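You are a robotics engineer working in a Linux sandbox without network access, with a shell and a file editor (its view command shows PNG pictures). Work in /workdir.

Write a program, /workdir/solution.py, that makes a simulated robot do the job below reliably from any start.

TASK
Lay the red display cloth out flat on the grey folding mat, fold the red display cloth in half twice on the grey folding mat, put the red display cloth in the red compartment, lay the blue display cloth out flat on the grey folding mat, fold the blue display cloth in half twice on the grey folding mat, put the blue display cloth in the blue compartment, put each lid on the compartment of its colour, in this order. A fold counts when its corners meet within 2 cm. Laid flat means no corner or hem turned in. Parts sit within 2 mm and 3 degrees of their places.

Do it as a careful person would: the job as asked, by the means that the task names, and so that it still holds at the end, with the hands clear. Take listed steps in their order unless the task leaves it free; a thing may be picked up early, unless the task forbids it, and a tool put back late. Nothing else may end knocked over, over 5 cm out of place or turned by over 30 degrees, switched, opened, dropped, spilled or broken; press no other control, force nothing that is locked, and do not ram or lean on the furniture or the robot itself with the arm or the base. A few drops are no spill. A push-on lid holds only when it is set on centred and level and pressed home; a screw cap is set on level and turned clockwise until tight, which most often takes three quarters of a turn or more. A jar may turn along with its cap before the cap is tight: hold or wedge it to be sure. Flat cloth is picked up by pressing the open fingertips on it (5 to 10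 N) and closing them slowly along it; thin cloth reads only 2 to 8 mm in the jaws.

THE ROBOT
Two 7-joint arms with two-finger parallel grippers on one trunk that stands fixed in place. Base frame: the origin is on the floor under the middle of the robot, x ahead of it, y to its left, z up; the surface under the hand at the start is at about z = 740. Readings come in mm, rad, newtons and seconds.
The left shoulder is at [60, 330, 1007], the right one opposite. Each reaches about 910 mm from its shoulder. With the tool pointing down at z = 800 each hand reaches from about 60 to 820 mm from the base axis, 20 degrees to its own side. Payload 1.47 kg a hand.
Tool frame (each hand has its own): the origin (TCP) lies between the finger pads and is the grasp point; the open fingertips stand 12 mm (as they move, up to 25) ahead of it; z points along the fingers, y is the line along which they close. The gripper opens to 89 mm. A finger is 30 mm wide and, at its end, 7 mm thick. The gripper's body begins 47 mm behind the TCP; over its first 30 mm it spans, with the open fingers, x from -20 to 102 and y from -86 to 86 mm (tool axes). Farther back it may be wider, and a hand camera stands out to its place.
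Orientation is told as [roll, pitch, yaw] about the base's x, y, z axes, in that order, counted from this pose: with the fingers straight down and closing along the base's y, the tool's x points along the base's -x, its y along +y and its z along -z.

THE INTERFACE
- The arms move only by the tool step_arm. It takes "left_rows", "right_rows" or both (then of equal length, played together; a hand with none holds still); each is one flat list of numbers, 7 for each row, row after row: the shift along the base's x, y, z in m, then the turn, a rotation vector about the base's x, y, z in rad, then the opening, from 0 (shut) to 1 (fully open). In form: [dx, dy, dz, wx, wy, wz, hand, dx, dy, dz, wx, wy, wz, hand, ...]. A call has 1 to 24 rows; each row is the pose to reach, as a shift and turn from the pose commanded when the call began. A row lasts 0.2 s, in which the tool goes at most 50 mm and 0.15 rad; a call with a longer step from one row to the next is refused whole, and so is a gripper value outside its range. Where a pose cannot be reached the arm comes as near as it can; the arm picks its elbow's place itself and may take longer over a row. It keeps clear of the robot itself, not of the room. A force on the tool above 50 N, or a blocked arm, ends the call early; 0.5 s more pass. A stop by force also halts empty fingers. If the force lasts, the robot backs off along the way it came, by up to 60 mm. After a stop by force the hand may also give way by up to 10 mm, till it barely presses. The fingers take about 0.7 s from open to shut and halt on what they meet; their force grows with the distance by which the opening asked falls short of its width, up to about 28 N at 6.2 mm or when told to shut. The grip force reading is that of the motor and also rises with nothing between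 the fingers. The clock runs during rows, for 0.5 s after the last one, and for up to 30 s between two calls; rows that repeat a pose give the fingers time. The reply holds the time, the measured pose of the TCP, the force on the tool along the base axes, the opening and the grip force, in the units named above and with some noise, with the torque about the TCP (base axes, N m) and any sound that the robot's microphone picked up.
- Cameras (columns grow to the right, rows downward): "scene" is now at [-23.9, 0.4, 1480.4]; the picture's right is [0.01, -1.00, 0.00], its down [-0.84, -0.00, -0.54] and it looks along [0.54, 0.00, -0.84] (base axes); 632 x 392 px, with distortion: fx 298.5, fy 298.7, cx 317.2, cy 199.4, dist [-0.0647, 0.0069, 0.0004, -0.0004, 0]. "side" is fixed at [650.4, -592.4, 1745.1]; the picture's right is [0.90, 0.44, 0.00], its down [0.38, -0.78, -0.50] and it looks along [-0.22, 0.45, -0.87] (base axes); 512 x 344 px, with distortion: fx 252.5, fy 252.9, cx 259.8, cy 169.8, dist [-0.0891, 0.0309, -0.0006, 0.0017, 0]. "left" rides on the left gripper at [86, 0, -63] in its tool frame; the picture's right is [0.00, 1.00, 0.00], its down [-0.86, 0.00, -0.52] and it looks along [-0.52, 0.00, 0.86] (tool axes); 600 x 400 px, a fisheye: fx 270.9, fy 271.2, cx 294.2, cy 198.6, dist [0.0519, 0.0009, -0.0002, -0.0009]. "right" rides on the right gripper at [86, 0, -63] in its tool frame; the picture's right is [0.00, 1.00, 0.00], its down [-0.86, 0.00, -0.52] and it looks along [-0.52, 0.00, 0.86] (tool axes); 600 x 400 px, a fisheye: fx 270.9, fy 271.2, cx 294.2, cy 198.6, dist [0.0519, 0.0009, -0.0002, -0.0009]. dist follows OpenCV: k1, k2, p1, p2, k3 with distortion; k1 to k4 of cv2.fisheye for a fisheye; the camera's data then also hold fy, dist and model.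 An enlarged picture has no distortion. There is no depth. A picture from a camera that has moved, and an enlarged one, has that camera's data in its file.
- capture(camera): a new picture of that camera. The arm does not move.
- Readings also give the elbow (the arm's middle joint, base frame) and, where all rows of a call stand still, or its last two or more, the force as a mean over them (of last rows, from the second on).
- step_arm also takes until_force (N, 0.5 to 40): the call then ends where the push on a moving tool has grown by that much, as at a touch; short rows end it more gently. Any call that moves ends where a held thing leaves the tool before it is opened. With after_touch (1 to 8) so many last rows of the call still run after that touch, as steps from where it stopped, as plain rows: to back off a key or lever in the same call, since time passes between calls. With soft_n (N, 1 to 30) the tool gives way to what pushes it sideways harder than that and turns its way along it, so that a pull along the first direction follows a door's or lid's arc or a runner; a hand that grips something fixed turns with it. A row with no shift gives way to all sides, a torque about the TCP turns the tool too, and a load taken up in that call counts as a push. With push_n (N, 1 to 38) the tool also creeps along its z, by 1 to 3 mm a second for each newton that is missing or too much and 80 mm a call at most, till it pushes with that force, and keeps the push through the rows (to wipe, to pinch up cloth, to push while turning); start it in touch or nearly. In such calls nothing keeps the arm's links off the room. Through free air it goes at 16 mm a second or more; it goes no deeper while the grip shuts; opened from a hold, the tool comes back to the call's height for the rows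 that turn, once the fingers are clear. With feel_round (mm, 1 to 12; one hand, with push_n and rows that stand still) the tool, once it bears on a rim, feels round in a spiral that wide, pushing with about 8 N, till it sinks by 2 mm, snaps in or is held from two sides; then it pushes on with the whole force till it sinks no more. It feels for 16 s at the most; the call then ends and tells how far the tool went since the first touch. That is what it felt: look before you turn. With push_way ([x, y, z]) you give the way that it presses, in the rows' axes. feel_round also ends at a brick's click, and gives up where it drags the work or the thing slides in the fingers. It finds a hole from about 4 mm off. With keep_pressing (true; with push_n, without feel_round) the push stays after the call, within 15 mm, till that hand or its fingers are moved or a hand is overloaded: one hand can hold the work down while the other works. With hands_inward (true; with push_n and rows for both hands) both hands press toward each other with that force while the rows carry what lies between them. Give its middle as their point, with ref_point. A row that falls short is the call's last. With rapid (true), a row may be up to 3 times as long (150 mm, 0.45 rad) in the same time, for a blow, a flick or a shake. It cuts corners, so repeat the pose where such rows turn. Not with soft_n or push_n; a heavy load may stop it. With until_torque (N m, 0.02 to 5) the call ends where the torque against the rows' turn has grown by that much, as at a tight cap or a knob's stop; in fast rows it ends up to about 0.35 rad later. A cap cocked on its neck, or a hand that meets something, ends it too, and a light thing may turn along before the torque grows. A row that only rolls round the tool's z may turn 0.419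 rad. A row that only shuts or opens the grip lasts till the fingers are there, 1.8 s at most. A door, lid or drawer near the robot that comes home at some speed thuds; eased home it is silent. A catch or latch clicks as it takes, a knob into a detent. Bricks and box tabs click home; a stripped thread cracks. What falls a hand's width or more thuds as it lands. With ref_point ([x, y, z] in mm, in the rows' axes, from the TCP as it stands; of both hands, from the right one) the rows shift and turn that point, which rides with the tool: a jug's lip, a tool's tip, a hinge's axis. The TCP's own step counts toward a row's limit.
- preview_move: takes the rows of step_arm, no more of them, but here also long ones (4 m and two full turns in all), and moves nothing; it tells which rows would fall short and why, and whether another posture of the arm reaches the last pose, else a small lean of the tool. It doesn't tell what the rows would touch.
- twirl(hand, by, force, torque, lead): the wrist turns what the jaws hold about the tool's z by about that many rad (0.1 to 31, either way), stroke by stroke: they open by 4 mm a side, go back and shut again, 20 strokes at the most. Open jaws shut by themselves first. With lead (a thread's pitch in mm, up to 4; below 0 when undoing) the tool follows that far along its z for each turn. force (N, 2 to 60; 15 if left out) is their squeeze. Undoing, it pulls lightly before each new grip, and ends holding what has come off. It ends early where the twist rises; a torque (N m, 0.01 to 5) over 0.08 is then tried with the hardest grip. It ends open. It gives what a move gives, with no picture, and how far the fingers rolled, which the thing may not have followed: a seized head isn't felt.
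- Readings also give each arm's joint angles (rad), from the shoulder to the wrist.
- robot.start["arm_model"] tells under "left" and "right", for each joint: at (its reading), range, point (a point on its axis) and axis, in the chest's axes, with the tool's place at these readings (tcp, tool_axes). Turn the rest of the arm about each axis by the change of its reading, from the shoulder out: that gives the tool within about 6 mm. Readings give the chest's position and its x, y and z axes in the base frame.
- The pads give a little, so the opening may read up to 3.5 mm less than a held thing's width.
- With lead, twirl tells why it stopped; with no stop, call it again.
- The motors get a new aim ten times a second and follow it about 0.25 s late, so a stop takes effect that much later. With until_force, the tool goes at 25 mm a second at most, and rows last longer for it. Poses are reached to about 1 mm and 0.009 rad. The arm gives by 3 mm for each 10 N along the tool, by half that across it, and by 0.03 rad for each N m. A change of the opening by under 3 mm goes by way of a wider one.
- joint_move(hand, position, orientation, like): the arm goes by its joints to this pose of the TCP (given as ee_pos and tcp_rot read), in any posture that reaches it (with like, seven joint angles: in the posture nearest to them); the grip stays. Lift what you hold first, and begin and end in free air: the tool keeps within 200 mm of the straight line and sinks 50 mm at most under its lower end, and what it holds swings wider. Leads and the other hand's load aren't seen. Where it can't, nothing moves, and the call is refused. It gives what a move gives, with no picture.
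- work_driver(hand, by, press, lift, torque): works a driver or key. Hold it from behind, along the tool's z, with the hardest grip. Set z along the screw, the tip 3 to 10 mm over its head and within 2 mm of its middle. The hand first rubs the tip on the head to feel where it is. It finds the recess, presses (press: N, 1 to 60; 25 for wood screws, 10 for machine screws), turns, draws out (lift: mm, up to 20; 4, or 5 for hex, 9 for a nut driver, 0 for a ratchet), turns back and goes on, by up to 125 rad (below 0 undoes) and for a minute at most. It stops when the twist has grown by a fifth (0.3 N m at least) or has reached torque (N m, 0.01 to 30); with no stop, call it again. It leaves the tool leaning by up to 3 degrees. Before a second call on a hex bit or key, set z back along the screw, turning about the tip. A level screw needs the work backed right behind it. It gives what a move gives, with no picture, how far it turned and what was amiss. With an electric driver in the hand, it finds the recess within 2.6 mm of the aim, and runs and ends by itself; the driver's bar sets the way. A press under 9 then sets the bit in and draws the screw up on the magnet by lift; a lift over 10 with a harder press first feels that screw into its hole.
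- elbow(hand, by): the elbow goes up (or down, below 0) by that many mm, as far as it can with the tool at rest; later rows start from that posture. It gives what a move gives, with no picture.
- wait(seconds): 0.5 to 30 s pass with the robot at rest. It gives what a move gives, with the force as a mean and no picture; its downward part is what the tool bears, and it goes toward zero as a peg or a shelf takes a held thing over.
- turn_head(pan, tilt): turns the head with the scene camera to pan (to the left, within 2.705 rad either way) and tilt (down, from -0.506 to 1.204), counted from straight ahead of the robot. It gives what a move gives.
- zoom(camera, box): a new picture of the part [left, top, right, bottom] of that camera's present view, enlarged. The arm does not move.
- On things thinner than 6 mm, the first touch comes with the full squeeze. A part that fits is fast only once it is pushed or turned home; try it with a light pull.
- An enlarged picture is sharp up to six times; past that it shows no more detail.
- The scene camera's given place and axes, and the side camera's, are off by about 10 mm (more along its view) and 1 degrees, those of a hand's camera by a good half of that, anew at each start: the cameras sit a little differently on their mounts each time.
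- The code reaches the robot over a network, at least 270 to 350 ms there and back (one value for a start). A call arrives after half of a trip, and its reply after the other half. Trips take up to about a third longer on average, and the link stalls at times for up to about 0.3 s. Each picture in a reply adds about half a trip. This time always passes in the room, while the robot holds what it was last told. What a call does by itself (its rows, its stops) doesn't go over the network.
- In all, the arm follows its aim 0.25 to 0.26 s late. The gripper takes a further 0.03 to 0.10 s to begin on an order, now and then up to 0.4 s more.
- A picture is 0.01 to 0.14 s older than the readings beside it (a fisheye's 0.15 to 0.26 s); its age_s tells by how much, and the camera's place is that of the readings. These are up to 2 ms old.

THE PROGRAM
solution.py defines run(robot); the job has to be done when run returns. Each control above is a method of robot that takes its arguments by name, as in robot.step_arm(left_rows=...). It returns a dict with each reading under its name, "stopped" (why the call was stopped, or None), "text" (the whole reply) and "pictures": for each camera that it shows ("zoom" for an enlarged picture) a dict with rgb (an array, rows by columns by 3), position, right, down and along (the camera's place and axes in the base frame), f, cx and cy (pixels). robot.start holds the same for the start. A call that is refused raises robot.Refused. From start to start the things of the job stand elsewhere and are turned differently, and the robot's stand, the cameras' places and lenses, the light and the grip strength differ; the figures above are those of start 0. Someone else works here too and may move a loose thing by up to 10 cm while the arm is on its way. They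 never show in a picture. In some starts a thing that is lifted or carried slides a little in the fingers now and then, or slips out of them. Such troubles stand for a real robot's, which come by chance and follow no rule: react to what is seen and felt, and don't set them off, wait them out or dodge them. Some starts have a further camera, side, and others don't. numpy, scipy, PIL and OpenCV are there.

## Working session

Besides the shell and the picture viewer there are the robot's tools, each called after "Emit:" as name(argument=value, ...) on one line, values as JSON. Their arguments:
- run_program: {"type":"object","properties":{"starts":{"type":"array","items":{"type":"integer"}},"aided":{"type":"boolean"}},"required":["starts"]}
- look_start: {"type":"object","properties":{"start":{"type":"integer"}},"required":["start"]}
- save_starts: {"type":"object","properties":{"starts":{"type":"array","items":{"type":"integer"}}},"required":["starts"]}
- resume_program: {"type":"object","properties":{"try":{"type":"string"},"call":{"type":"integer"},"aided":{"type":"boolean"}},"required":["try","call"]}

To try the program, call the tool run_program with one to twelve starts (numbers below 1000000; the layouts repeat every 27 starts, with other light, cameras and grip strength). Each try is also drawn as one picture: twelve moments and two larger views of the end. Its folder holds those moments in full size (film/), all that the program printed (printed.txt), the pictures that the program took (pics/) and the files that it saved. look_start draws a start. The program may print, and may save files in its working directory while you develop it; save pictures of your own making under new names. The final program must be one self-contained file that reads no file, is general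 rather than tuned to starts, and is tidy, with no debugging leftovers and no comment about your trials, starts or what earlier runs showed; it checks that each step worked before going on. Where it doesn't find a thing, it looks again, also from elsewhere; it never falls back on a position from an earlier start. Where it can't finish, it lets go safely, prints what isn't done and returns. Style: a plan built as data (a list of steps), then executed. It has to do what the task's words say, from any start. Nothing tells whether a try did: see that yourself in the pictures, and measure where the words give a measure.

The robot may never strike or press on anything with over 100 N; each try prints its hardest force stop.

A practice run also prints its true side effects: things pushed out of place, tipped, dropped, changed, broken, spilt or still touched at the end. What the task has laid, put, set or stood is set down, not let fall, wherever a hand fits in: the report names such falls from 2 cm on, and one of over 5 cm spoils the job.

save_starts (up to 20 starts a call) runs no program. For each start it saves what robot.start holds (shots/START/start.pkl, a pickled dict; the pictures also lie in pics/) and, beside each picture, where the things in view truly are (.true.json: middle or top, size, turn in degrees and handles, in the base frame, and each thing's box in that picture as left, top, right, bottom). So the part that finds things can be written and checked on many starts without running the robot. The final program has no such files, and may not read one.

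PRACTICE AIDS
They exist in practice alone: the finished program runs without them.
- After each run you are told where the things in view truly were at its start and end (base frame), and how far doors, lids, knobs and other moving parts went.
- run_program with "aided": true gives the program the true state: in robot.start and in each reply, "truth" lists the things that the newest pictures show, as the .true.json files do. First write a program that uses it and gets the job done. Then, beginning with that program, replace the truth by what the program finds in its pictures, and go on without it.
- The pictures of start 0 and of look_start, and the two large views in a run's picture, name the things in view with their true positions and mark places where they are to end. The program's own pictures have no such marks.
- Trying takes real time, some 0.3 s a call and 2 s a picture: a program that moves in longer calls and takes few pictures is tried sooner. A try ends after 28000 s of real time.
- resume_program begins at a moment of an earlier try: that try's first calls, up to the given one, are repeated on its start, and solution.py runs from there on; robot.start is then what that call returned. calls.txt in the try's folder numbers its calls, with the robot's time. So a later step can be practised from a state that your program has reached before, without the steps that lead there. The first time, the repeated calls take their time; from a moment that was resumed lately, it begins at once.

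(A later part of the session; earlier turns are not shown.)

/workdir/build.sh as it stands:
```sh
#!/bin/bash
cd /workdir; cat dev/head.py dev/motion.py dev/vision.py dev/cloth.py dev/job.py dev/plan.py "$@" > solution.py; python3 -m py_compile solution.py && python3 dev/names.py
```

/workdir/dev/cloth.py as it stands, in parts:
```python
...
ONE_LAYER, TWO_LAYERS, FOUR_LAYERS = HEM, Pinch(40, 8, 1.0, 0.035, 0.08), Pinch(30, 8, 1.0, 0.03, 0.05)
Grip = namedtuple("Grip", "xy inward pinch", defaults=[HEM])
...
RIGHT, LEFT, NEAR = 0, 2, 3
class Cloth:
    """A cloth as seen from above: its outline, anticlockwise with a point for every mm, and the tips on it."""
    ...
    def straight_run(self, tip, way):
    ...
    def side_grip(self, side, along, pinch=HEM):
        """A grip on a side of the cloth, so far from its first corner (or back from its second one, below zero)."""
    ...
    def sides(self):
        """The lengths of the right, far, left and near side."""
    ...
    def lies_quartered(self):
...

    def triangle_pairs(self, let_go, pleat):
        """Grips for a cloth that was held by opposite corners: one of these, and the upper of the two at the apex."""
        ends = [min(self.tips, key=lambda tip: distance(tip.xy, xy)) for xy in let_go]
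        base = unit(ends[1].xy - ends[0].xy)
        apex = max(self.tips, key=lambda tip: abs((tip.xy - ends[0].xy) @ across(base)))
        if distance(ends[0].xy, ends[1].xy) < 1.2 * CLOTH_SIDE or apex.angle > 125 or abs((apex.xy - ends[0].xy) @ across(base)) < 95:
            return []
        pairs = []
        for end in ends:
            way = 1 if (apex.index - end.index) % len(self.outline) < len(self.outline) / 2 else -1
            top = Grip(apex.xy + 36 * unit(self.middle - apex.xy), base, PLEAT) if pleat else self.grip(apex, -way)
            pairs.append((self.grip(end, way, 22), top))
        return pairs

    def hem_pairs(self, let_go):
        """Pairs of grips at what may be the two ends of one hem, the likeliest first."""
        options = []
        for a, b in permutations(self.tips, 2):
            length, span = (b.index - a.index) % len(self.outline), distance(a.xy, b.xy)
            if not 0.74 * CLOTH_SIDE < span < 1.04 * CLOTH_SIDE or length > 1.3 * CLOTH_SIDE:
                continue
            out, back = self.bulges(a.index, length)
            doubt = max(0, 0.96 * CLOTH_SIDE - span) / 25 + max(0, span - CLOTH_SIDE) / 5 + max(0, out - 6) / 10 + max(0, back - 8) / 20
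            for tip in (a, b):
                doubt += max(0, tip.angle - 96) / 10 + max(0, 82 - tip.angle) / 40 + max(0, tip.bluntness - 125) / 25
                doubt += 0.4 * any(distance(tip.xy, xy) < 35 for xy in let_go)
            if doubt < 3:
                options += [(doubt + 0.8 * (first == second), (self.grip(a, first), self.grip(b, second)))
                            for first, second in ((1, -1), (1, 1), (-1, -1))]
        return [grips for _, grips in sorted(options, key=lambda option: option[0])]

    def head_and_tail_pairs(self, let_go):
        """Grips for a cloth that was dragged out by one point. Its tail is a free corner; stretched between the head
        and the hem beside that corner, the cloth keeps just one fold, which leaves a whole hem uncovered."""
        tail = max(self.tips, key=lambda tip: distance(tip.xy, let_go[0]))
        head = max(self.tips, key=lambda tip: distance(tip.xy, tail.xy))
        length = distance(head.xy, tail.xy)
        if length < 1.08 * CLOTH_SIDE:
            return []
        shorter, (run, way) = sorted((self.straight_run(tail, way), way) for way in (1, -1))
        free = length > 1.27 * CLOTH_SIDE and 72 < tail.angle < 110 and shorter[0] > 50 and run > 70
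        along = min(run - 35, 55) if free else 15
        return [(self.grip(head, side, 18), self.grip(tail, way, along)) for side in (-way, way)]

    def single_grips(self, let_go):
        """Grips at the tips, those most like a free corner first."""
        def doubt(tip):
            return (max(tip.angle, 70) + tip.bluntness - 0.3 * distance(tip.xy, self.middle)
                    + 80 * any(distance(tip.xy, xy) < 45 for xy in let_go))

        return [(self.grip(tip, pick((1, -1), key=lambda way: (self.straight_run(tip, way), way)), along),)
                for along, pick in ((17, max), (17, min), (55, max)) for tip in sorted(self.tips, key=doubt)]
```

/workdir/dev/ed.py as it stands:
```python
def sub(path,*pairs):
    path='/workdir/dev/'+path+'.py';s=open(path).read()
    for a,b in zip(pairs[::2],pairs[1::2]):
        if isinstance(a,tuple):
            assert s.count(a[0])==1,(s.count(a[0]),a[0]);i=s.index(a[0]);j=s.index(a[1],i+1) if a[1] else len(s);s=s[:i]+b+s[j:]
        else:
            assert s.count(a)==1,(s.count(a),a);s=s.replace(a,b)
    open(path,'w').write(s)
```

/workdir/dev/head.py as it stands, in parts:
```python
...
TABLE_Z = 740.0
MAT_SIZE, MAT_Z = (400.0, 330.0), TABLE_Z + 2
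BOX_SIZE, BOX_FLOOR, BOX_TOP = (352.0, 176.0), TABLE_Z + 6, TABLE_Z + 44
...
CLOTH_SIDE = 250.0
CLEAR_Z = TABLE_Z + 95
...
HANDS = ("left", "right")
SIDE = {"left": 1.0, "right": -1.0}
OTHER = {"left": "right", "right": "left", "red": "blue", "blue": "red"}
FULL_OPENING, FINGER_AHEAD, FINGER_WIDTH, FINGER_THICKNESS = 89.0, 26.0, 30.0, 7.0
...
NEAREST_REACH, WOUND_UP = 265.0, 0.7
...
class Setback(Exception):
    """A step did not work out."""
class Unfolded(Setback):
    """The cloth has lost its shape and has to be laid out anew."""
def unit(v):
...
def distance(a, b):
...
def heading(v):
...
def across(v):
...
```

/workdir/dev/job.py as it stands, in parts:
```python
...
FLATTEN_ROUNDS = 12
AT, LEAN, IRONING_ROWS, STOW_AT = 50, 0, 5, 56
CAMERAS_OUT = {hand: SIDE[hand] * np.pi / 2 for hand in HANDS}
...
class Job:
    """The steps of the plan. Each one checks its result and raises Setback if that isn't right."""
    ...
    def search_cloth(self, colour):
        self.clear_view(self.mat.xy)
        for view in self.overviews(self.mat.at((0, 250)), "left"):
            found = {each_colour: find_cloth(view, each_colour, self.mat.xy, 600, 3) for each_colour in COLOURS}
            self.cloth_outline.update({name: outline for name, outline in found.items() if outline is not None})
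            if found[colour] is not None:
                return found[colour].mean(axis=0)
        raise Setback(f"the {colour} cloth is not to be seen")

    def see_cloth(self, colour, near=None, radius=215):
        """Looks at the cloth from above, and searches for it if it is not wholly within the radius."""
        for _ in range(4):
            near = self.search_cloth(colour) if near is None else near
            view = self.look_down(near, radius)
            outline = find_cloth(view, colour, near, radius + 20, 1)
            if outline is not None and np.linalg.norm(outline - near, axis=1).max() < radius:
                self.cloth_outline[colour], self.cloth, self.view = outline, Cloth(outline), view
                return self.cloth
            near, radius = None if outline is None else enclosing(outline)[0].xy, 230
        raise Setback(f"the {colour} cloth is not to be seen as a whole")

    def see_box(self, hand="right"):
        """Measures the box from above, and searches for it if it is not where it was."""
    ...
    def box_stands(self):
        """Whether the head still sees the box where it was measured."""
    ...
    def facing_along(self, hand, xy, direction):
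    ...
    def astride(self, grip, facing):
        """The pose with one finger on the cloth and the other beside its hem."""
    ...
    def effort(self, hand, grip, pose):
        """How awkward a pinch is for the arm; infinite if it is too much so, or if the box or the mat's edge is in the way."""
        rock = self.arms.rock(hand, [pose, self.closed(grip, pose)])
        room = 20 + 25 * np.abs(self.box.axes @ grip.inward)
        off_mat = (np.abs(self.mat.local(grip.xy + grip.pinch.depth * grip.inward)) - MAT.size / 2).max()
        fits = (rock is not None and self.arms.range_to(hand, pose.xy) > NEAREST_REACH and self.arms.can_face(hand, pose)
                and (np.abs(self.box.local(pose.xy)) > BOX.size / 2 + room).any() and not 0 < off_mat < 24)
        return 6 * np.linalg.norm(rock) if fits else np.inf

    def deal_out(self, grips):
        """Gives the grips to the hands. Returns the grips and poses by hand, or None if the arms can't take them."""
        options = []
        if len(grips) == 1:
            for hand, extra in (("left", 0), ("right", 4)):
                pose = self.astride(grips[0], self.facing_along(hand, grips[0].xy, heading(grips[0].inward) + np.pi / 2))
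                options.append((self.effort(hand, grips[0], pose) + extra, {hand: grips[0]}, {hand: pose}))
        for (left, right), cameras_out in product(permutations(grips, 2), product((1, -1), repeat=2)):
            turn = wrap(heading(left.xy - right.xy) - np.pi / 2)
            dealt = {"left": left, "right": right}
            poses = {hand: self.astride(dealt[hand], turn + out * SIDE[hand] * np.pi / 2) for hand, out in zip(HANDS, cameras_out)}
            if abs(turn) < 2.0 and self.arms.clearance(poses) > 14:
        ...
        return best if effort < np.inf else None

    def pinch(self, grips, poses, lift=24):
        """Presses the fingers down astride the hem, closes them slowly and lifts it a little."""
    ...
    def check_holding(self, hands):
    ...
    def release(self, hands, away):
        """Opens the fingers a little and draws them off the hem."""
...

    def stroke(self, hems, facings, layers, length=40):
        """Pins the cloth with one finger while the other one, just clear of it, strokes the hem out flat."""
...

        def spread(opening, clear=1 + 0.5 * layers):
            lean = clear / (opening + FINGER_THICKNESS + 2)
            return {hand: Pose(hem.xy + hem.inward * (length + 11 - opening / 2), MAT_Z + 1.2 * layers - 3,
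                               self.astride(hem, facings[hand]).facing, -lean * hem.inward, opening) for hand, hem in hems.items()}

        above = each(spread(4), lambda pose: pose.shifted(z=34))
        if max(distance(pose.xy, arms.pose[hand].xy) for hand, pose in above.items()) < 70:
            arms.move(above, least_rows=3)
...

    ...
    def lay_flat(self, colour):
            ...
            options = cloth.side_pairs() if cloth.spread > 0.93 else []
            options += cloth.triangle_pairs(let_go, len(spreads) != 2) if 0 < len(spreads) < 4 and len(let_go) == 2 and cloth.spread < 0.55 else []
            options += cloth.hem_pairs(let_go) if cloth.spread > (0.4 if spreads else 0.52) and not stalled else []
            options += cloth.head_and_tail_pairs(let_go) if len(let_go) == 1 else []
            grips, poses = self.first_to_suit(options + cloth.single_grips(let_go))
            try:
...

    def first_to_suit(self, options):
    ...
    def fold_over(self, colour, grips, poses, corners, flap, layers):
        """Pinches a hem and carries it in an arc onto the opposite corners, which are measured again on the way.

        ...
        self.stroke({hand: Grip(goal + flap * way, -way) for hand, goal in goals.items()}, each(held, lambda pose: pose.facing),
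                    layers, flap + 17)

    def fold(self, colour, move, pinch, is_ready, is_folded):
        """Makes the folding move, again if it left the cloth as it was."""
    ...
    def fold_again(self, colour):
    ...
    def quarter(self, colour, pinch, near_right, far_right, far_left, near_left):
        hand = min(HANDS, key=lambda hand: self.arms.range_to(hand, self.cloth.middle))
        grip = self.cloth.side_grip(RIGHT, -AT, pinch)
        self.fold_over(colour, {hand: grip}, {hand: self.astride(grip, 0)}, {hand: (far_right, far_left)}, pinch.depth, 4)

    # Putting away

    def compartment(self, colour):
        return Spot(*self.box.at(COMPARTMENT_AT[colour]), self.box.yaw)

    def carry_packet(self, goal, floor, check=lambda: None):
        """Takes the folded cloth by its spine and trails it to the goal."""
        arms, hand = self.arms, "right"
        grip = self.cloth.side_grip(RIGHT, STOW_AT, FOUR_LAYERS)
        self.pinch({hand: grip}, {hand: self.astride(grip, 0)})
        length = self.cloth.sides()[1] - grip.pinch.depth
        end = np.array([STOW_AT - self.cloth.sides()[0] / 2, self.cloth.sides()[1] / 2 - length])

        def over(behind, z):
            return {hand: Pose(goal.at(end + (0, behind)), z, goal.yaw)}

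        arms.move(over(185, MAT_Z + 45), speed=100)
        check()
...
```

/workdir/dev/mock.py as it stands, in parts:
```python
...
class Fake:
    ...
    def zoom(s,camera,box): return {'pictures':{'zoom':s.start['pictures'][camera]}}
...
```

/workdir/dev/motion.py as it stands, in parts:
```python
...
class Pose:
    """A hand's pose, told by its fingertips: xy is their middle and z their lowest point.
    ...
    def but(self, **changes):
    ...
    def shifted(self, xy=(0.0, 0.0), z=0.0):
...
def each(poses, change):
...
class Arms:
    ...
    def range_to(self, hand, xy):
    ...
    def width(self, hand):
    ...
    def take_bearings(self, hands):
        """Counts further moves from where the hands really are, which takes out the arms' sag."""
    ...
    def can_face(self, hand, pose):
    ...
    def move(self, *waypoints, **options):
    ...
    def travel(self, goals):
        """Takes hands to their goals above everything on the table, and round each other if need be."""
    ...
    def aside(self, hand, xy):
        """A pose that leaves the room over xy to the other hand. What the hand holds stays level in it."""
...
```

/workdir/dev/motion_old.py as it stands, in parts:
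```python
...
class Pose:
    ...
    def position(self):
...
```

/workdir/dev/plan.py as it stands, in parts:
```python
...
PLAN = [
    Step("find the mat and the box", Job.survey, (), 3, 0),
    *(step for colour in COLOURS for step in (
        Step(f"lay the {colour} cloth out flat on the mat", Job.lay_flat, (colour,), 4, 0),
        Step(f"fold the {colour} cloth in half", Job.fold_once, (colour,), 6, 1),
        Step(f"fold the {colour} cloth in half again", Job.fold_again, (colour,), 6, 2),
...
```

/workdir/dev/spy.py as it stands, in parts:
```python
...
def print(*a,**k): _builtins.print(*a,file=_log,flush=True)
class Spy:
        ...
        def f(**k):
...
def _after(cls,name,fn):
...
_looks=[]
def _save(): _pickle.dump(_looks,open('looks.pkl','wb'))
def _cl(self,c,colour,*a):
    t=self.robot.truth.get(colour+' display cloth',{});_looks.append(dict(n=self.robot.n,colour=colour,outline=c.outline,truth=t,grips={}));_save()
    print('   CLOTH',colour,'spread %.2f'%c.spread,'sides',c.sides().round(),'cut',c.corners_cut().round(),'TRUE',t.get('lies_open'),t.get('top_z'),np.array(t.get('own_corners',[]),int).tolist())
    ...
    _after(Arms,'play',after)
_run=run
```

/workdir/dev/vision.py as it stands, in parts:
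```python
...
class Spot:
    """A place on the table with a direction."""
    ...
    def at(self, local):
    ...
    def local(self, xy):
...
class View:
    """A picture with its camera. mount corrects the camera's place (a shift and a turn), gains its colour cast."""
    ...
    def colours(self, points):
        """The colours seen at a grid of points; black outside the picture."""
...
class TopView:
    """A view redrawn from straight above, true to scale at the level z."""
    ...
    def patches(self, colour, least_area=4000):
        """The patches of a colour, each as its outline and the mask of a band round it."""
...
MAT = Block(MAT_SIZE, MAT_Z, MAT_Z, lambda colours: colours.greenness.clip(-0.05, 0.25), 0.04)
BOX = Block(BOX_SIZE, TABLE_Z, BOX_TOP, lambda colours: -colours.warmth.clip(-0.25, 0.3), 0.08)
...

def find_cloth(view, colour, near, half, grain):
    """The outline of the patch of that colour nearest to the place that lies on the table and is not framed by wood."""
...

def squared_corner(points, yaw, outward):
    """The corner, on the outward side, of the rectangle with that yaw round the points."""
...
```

```bash
cd /workdir/dev; python3 - <<'E'
from ed import sub
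sub('vision',('def find_cloth(','def squared_corner'),'''def find_cloth(view, colour, near, half, grain, box):
    """The outline of the patch of that colour nearest to the place that lies on the table and is not framed by wood."""
    top = TopView(view, near, half, MAT_Z + 1, grain)
    for z in (TABLE_Z, BOX_TOP):
        in_sight = top.xy + (view.position[:2] - top.xy) * (z - MAT_Z) / (view.position[2] - MAT_Z)
        top.colours.shows[colour] &= (np.abs(box.local(in_sight)) > BOX.size / 2).any(axis=-1)
    ground, wood = top.colours.table | top.colours.grey, top.colours.wood
    options = [(distance(outline.mean(axis=0), near) + 900 * wood[band].mean(), outline)
               for outline, band in top.patches(colour) if wood[band].mean() < 0.5 and ground[band].mean() > 0.33]
    return min(options, key=lambda option: option[0], default=(0, None))[1]


''')
sub('cloth',('    def triangle_pairs(','    def hem_pairs'),'''    def triangle_pairs(self, let_go):
        """Grips for a cloth that was held by opposite corners: one of these, and the corner that hung lowest."""
        ends = [min(self.tips, key=lambda tip: distance(tip.xy, xy)) for xy in let_go]
        upward = across(unit(ends[1].xy - ends[0].xy))
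        apex = max(self.tips, key=lambda tip: abs((tip.xy - ends[0].xy) @ upward) - 0.3 * tip.angle)
        if distance(ends[0].xy, ends[1].xy) < 1.15 * CLOTH_SIDE or apex.angle > 135 or abs((apex.xy - ends[0].xy) @ upward) < 95:
            return []
        options = []
        for end in ends:
            way = 1 if (apex.index - end.index) % len(self.outline) < len(self.outline) / 2 else -1
            options += [(100 * (top == way) + 20 * (foot != way) - self.straight_run(apex, -way) / 4 + end.bluntness,
                         (self.grip(end, foot, 22), self.grip(apex, top, 12))) for top, foot in product((1, -1), repeat=2)]
        return [grips for _, grips in sorted(options, key=lambda option: option[0])]

''','''        free = length > 1.27 * CLOTH_SIDE and 72 < tail.angle < 110 and shorter[0] > 50 and run > 70
        along = min(run - 35, 55) if free else 15
        return [(self.grip(head, side, 18), self.grip(tail, way, along)) for side in (-way, way)]
''','''        free = length > 1.22 * CLOTH_SIDE and 65 < tail.angle < 115 and run > 60
        return [(self.grip(head, side, 18), self.grip(tail, way, along))
                for along in (min(run - 28, 58) if free else 15, 30) for side in (-way, way)]
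''','shorter, (run, way) = sorted(','run, way = max(',
'''    def single_grips(self, let_go):
        """Grips at the tips, those most like a free corner first."""''','''    def single_grips(self, shunned):
        """Grips at the tips, first at those that are most like a free corner and away from the shunned places."""''',
'+ 80 * any(distance(tip.xy, xy) < 45 for xy in let_go))','+ 80 * any(distance(tip.xy, xy) < 45 for xy in shunned))')
sub('job','self.mat.xy, 600, 3) for','self.mat.xy, 600, 3, self.box) for','radius + 20, 1)','radius + 20, 1, self.box)',
('''        off_mat = (np.abs(self.mat.local(grip.xy + grip''','''        return 6 * np.linalg'''),'''        fits = (rock is not None and self.arms.range_to(hand, pose.xy) > NEAREST_REACH and self.arms.can_face(hand, pose)
                and (np.abs(self.box.local(pose.xy)) > BOX.size / 2 + room).any() and not self.stubs_on_mat(grip))
''','''    def deal_out(self''','''    def stubs_on_mat(self, grip):
        """Whether the inner finger would begin on the table and run into the mat's edge."""
        first, last = ((np.abs(self.mat.local(grip.xy + depth * grip.inward + np.outer((-0.5, 0.5), FINGER_WIDTH * across(grip.inward))))
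                        - MAT.size / 2).max(axis=1).min() for depth in (grip.pinch.depth, -grip.pinch.margin))
        return first > -5 and last < min(4, first - 3)

    def deal_out(self''',
'''options += cloth.triangle_pairs(let_go, len(spreads) != 2) if 0 < len(spreads) < 4 and len(let_go) == 2 and cloth.spread < 0.55 else []
            options += cloth.hem_pairs(let_go) if cloth.spread > (0.4 if spreads else 0.52) and not stalled else []
''','''options += cloth.hem_pairs(let_go) if cloth.spread > 0.54 and not stalled else []
            options += cloth.triangle_pairs(let_go) if 0 < len(spreads) < 4 and len(let_go) == 2 and cloth.spread < 0.65 else []
            options += cloth.hem_pairs(let_go) if cloth.spread > 0.4 and spreads and not stalled else []
''','cloth.single_grips(let_go))','cloth.single_grips([*let_go, *self.cloth_outline.get(OTHER[colour], [])[::10]]))',
'''                    layers, flap + 17)
''','''                    layers, flap + 17)
        return {hand: goal + flap * way for hand, goal in goals.items()}
''',
('''        hand = min(HANDS, key=lambda hand: self.arms.range_to(hand, self.cloth.middle))
        grip = self.cloth.side_grip(RIGHT, -AT''','    # Putting away'),'''        grip = self.cloth.side_grip(RIGHT, -AT, pinch)
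        pose = self.astride(grip, 0)
        hand = "left" if self.effort("left", grip, pose) == 0 else "right"
        hem = self.fold_over(colour, {hand: grip}, {hand: pose}, {hand: (far_right, far_left)}, pinch.depth, 4)[hand]
        along = -across(grip.inward)
        self.spread_fingers(hand, hem - 17 * grip.inward + (AT - 63) * along, along, MAT_Z)
        self.smooth_open_corner(hand, hem + AT * along, unit(-along - grip.inward), MAT_Z)

    def spread_fingers(self, hand, xy, along, floor):
        """Opens the fingers just over the folded cloth, which sweeps its wrinkles out to both sides."""
        arms = self.arms
        low = Pose(xy, floor + 5, self.facing_along(hand, xy, heading(along) + np.pi / 2), opening=4)
        arms.move({hand: low.shifted(z=32)}, least_rows=2)
        arms.take_bearings([hand])
        arms.move(({hand: low}, 4), ({hand: low.but(opening=86)}, 9), ({hand: low.but(opening=86).shifted(z=32)}, 3))

    def smooth_open_corner(self, hand, corner, inward, floor):
        self.stroke({hand: Grip(corner, inward)}, {hand: self.facing_along(hand, corner, heading(inward) + np.pi / 2)}, 4, 56, floor)

''','def stroke(self, hems, facings, layers, length=40):','def stroke(self, hems, facings, layers, length=40, floor=MAT_Z):','opening / 2), MAT_Z + 1.2 * layers - 3,','opening / 2), floor + 1.2 * layers - 3,',
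'''        above = each(spread(4), lambda pose: pose.shifted(z=34))
        if max(distance(pose.xy, arms.pose[hand].xy) for hand, pose in above.items()) < 70:''','''        above = each(spread(4), lambda pose: pose.shifted(z=34))
        if max(distance(pose.xy, arms.pose[hand].xy) for hand, pose in above.items()) < 90:''',
('''    def carry_packet(''','    # Lids'),'''    def carry_packet(self, colour):
        """Takes the folded cloth by its spine and trails it over the box's wall into its compartment."""
        arms, hand, size = self.arms, "right", self.cloth.sides()[:2]
        grip = self.cloth.side_grip(RIGHT, size[0] / 2 - 3, FOUR_LAYERS)
        self.pinch({hand: grip}, {hand: self.astride(grip, 0)})

        def short_by(behind, z):
            goal = self.compartment(colour)
            return {hand: Pose(goal.at((-3, grip.pinch.depth - size[1] / 2 + behind - 2)), z, goal.yaw)}

        arms.move(short_by(185, MAT_Z + 45), speed=100)
        if not self.box_stands():
            raise Setback("the box has moved")
        self.check_holding([hand])
        arms.move(*(short_by(behind, BOX_FLOOR + z) for behind, z in OVER_THE_WALL), speed=100)
        self.release([hand], -0.4 * self.box.axes[1])
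        self.smooth_open_corner(hand, self.compartment(colour).at(size / 2 - (2, 2)), -unit(self.box.axes.sum(axis=0)), BOX_FLOOR)

    def stow(self, colour):
        self.see_box()
        if not self.see_cloth(colour, self.cloth.middle, 130).lies_quartered():
            raise Unfolded(f"the {colour} cloth is no longer folded")
        self.carry_packet(colour)
        self.cloth_outline.pop(colour)
        self.see_box()

''','AT, LEAN, IRONING_ROWS, STOW_AT = 50, 0, 5, 56','AT, LEAN, IRONING_ROWS = 50, 0.55, 3\nOVER_THE_WALL = ((145, 60), (50, 62), (5, 36), (0, 10))')
sub('spy',"_looks.append(dict(n=self.robot.n,colour=colour,outline=c.outline,truth=t,grips={}))","_looks.append(dict(n=self.robot.n,colour=colour,outline=c.outline,truth=t,grips={},step=_sys._getframe(2).f_code.co_name))",
"_run=run","""def _kind(name,k):
    old=getattr(Cloth,name)
    def _new(self,*a):
        r=old(self,*a)
        for g in r: _kinds[id(g[0])]=(k,g)
        return r
    setattr(Cloth,name,_new)
_kinds={}
for _n,_k in(('side_pairs','S'),('triangle_pairs','t'),('hem_pairs','h'),('head_and_tail_pairs','d'),('single_grips','s')): _kind(_n,_k)
def _fts(self,r,*a): _looks[-1]['kind']=[_kinds[id(g)][0] for g in r[0].values() if id(g) in _kinds][0]
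_after(Job,'first_to_suit',_fts)
def _flat(self,r,*a): _looks[-1]['flat']=True;_save()
_after(Job,'lay_flat',_flat)
def snap(j,tag):
    r=j.robot;h=min(HANDS,key=lambda h:j.arms.pose[h].z);r.zoom(camera=h,box=[134,50,454,370]);t=r.truth[_looks[-1]['colour']+' display cloth']
    print('   SNAP',(tag,r.n,_looks[-1]['colour'],t['own_corners'],t['top_z'],j.arms.width(h)))
def _run(robot,run=run):
    PLAN[:]=[s._replace(action=getattr(Job,s.action.__name__,s.action)) for s in PLAN];run(robot)""")
E
cd ..; cat > dev/exp9.py <<'E'
V2={'a40':(40,.55),'a56':(56,.55),'a48n':(48,0)}
LOW,HIGH=OVER_THE_WALL,((165,80),(110,105),(60,90),(15,45),(0,10))
V3={'30L':(30,LOW),'44L':(44,LOW),'30H':(30,HIGH),'44H':(44,HIGH)}
def run(robot):
    r=Spy(robot,1600);k=[r.id,r.id,r.id]
    def pick(i,V):
        k[i]+=1;v=list(V)[k[i]%len(V)];_looks[-1]['variant']=v;print('   VARIANT',v);return V[v]
    def again(j,c):
        global AT,LEAN
        AT,LEAN=pick(1,V2);j.fold_again(c)
    def put(j,c):
        global FOUR_LAYERS,OVER_THE_WALL
        d,OVER_THE_WALL=pick(2,V3);FOUR_LAYERS=FOUR_LAYERS._replace(depth=d);j.stow(c)
    _after(Job,'fold_over',lambda j,res,*a:snap(j,'fold%d'%a[-1]))
    _after(Job,'spread_fingers',lambda j,res,*a:snap(j,'swept'))
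    _after(Job,'smooth_open_corner',lambda j,res,*a:snap(j,'smooth'))
    _after(Job,'box_stands',lambda j,res,*a:snap(j,'drag'))
    _after(Job,'release',lambda j,res,*a:_sys._getframe(2).f_code.co_name=='carry_packet' and snap(j,'in'))
    PLAN[:]=[s._replace(action={'fold_again':again,'stow':put}.get(s.action.__name__,s.action)) for s in PLAN[:-2]]
    try: _run(r)
    except BaseException: print(_tb.format_exc())
E
cat > dev/snaps.py <<'E'
import sys,re,numpy as np,os
from scipy.spatial.distance import pdist
# spread of the corners (3D/2D) at each stage; with V=stage the layers' offsets from the bottom one
rows=[];V=os.environ.get('V','').split(',')
for d in sys.argv[1:]:
    order=None;row=None;last=None
    for l in open(d+'/log.txt'):
        if l.startswith('   CLOTH'): last=np.array(eval(l[l.index('[['):])) if '[[' in l else last
        if l.startswith('Done: lay'): order=[np.argmax(last[:,:2]@v) for v in((1,1),(-1,1),(-1,-1),(1,-1))];row=[d.split('start')[-1]+l.split()[3][0]];rows.append(row);inbox=0
        if l.startswith('   VARIANT'): row.append(l.split()[1])
        if l.startswith('   SNAP') and order:
            tag,n,col,c,top,w=eval(l[8:]);inbox|=tag=='in';c=np.array(c)[order]-[0,0,742+4*inbox];tag='end' if inbox and tag=='smooth' else tag
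            if tag=='fold2': s='H%.0f,%.0f'%(np.linalg.norm(c[0]-c[1]),np.linalg.norm(c[2]-c[3]))
            else: s='%s %.0f/%.0f'%(tag[:2],pdist(c).max(),pdist(c[:,:2]).max())+(' w%.1f'%w if tag=='drag' else '')+(' top%d'%top if tag=='end' else '')
            if tag in V: s+='[z%d|'%c[0,2]+'|'.join('%d,%d,%d'%tuple(c[i]-c[0]*[1,1,0]) for i in(1,2,3))+']'
            row.append(s)
print('\n'.join(' '.join(r) for r in sorted(rows,key=lambda r:r[2:3])))
E
python3 dev/mock.py; ./build.sh dev/spy.py dev/exp9.py
cat > dev/t6.py <<'E'
import glob,sys
exec(open('/workdir/dev/mock.py').read().split("if __name__")[0])
def load(f):
    o=pickle.load(open(f,'rb'));p=o['pic'];p['rgb']=np.ascontiguousarray(cv2.imread(f[:-3]+'png')[:,:,::-1]);return o,View(p,o['mount'],o['gains'])
for f,c in(('026_start47/p171','red'),('026_start37/p218','blue'),('026_start37/p218','red')):
    o,v=load('/workdir/runs/'+f+'.pkl');r=find_cloth(v,c,np.array(o['mat'][:2]),600,3,Spot(*o['box']));print(f,c,r is not None and r.mean(0))
n=0
for d in glob.glob('/workdir/runs/026*'):
    for l in pickle.load(open(d+'/looks.pkl','rb'))[:5]:
        c=Cloth(l['outline']);o=pickle.load(open(d+'/p%03d.pkl'%l['n'],'rb'));j=Job(Fake(0));j.mat=Spot(*o['mat']);j.box=Spot(*o['box'])
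        e=[c.outline[c.outline[:,1].argmax()],c.outline[c.outline[:,1].argmin()]]
        j.first_to_suit(c.triangle_pairs(e)+c.head_and_tail_pairs(e[1:])+c.single_grips([*e,*c.outline[::100]]));n+=1
print(n)
E
python3 dev/t6.py
```

```text
[600. -36.](440, 86) ok 747
[ 605. -169.]Trying again: the hands would meet.
(490, -64) .rows)
                                         ~~~~~~~~~~~~^^^^^^^
  File "<string>", line 1210, in fold_again
  File "<string>", line 1200, in fold
  File "/workdir/dev/mock.py", line 32, in sc
    j.view=j.look_down(j.work.xy if near is None else near,radius);j.cloth=nxt;j.cloth_outline[colour]=nxt.outline;return nxt
           ~~~~~~~~~~~^^^^^^^^^^^^^^^^^^^^^^^^^^^^^^^^^^^^^^^^^^^^
  File "<string>", line 844, in look_down
  File "<string>", line 282, in travel
Setback: the hands would meet

[469. -36.](640, 86) ok 751
[719. -86.](640, 36) ok 743
[ 669. -169.](590, -64) ok 800
[ 600. -219.]Trying again: the hands would meet.
(440, -114) .rows)
                                         ~~~~~~~~~~~~^^^^^^^
  File "<string>", line 1210, in fold_again
  File "<string>", line 1200, in fold
  File "/workdir/dev/mock.py", line 32, in sc
    j.view=j.look_down(j.work.xy if near is None else near,radius);j.cloth=nxt;j.cloth_outline[colour]=nxt.outline;return nxt
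           ~~~~~~~~~~~^^^^^^^^^^^^^^^^^^^^^^^^^^^^^^^^^^^^^^^^^^^^
  File "<string>", line 844, in look_down
  File "<string>", line 282, in travel
Setback: the hands would meet

[ 619. -119.](540, -14) ok 808
026_start47/p171 red [432.68816101 -42.75415901]
026_start37/p218 blue [746.98761184 395.33579747]
026_start37/p218 red [590.40406938 -85.86857954]
60
```

```bash
cd /workdir/dev; python3 - <<'E'
from ed import sub
sub('motion','''            rows = self.rows([risen, *detour, above, goals], least_rows=0)''','''            making_way = {hand: pose if self.pose[hand].z >= CLEAR_Z else self.pose[hand] for hand, pose in detour[0].items()}
            rows = self.rows([making_way, {hand: pose.but(z=risen[hand].z) for hand, pose in making_way.items()}, *detour, above, goals],
                             least_rows=0)''',
'''        place = np.array([np.clip(xy[0], 400, 480), SIDE[hand] * np.clip(SIDE[hand] * xy[1] + 400, 200, 680)])''',
'''        outward = max(SIDE[hand] * xy[1] + 400, SIDE[hand] * pose.xy[1])
        place = np.array([np.clip(xy[0], 400, 480), SIDE[hand] * np.clip(outward, 200, 680)])''')
sub('job','''        hem = self.fold_over(colour, {hand''','''        if hand == "right":
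            self.arms.travel({"left": self.arms.aside("left", far_left - 80 * -grip.inward)})
        hem = self.fold_over(colour, {hand''','far_left - 80 * -grip.inward','far_left')
E
cd ..; python3 dev/mock.py; ./build.sh dev/spy.py dev/exp9.py
```

```text
[600. -36.](440, 86) ok 750
[ 605. -169.](490, -64) ok 805
[469. -36.](640, 86) ok 768
[719. -86.](640, 36) ok 758
[ 669. -169.](590, -64) ok 806
[ 600. -219.](440, -114) ok 809
[ 619. -119.](540, -14) ok 810
```

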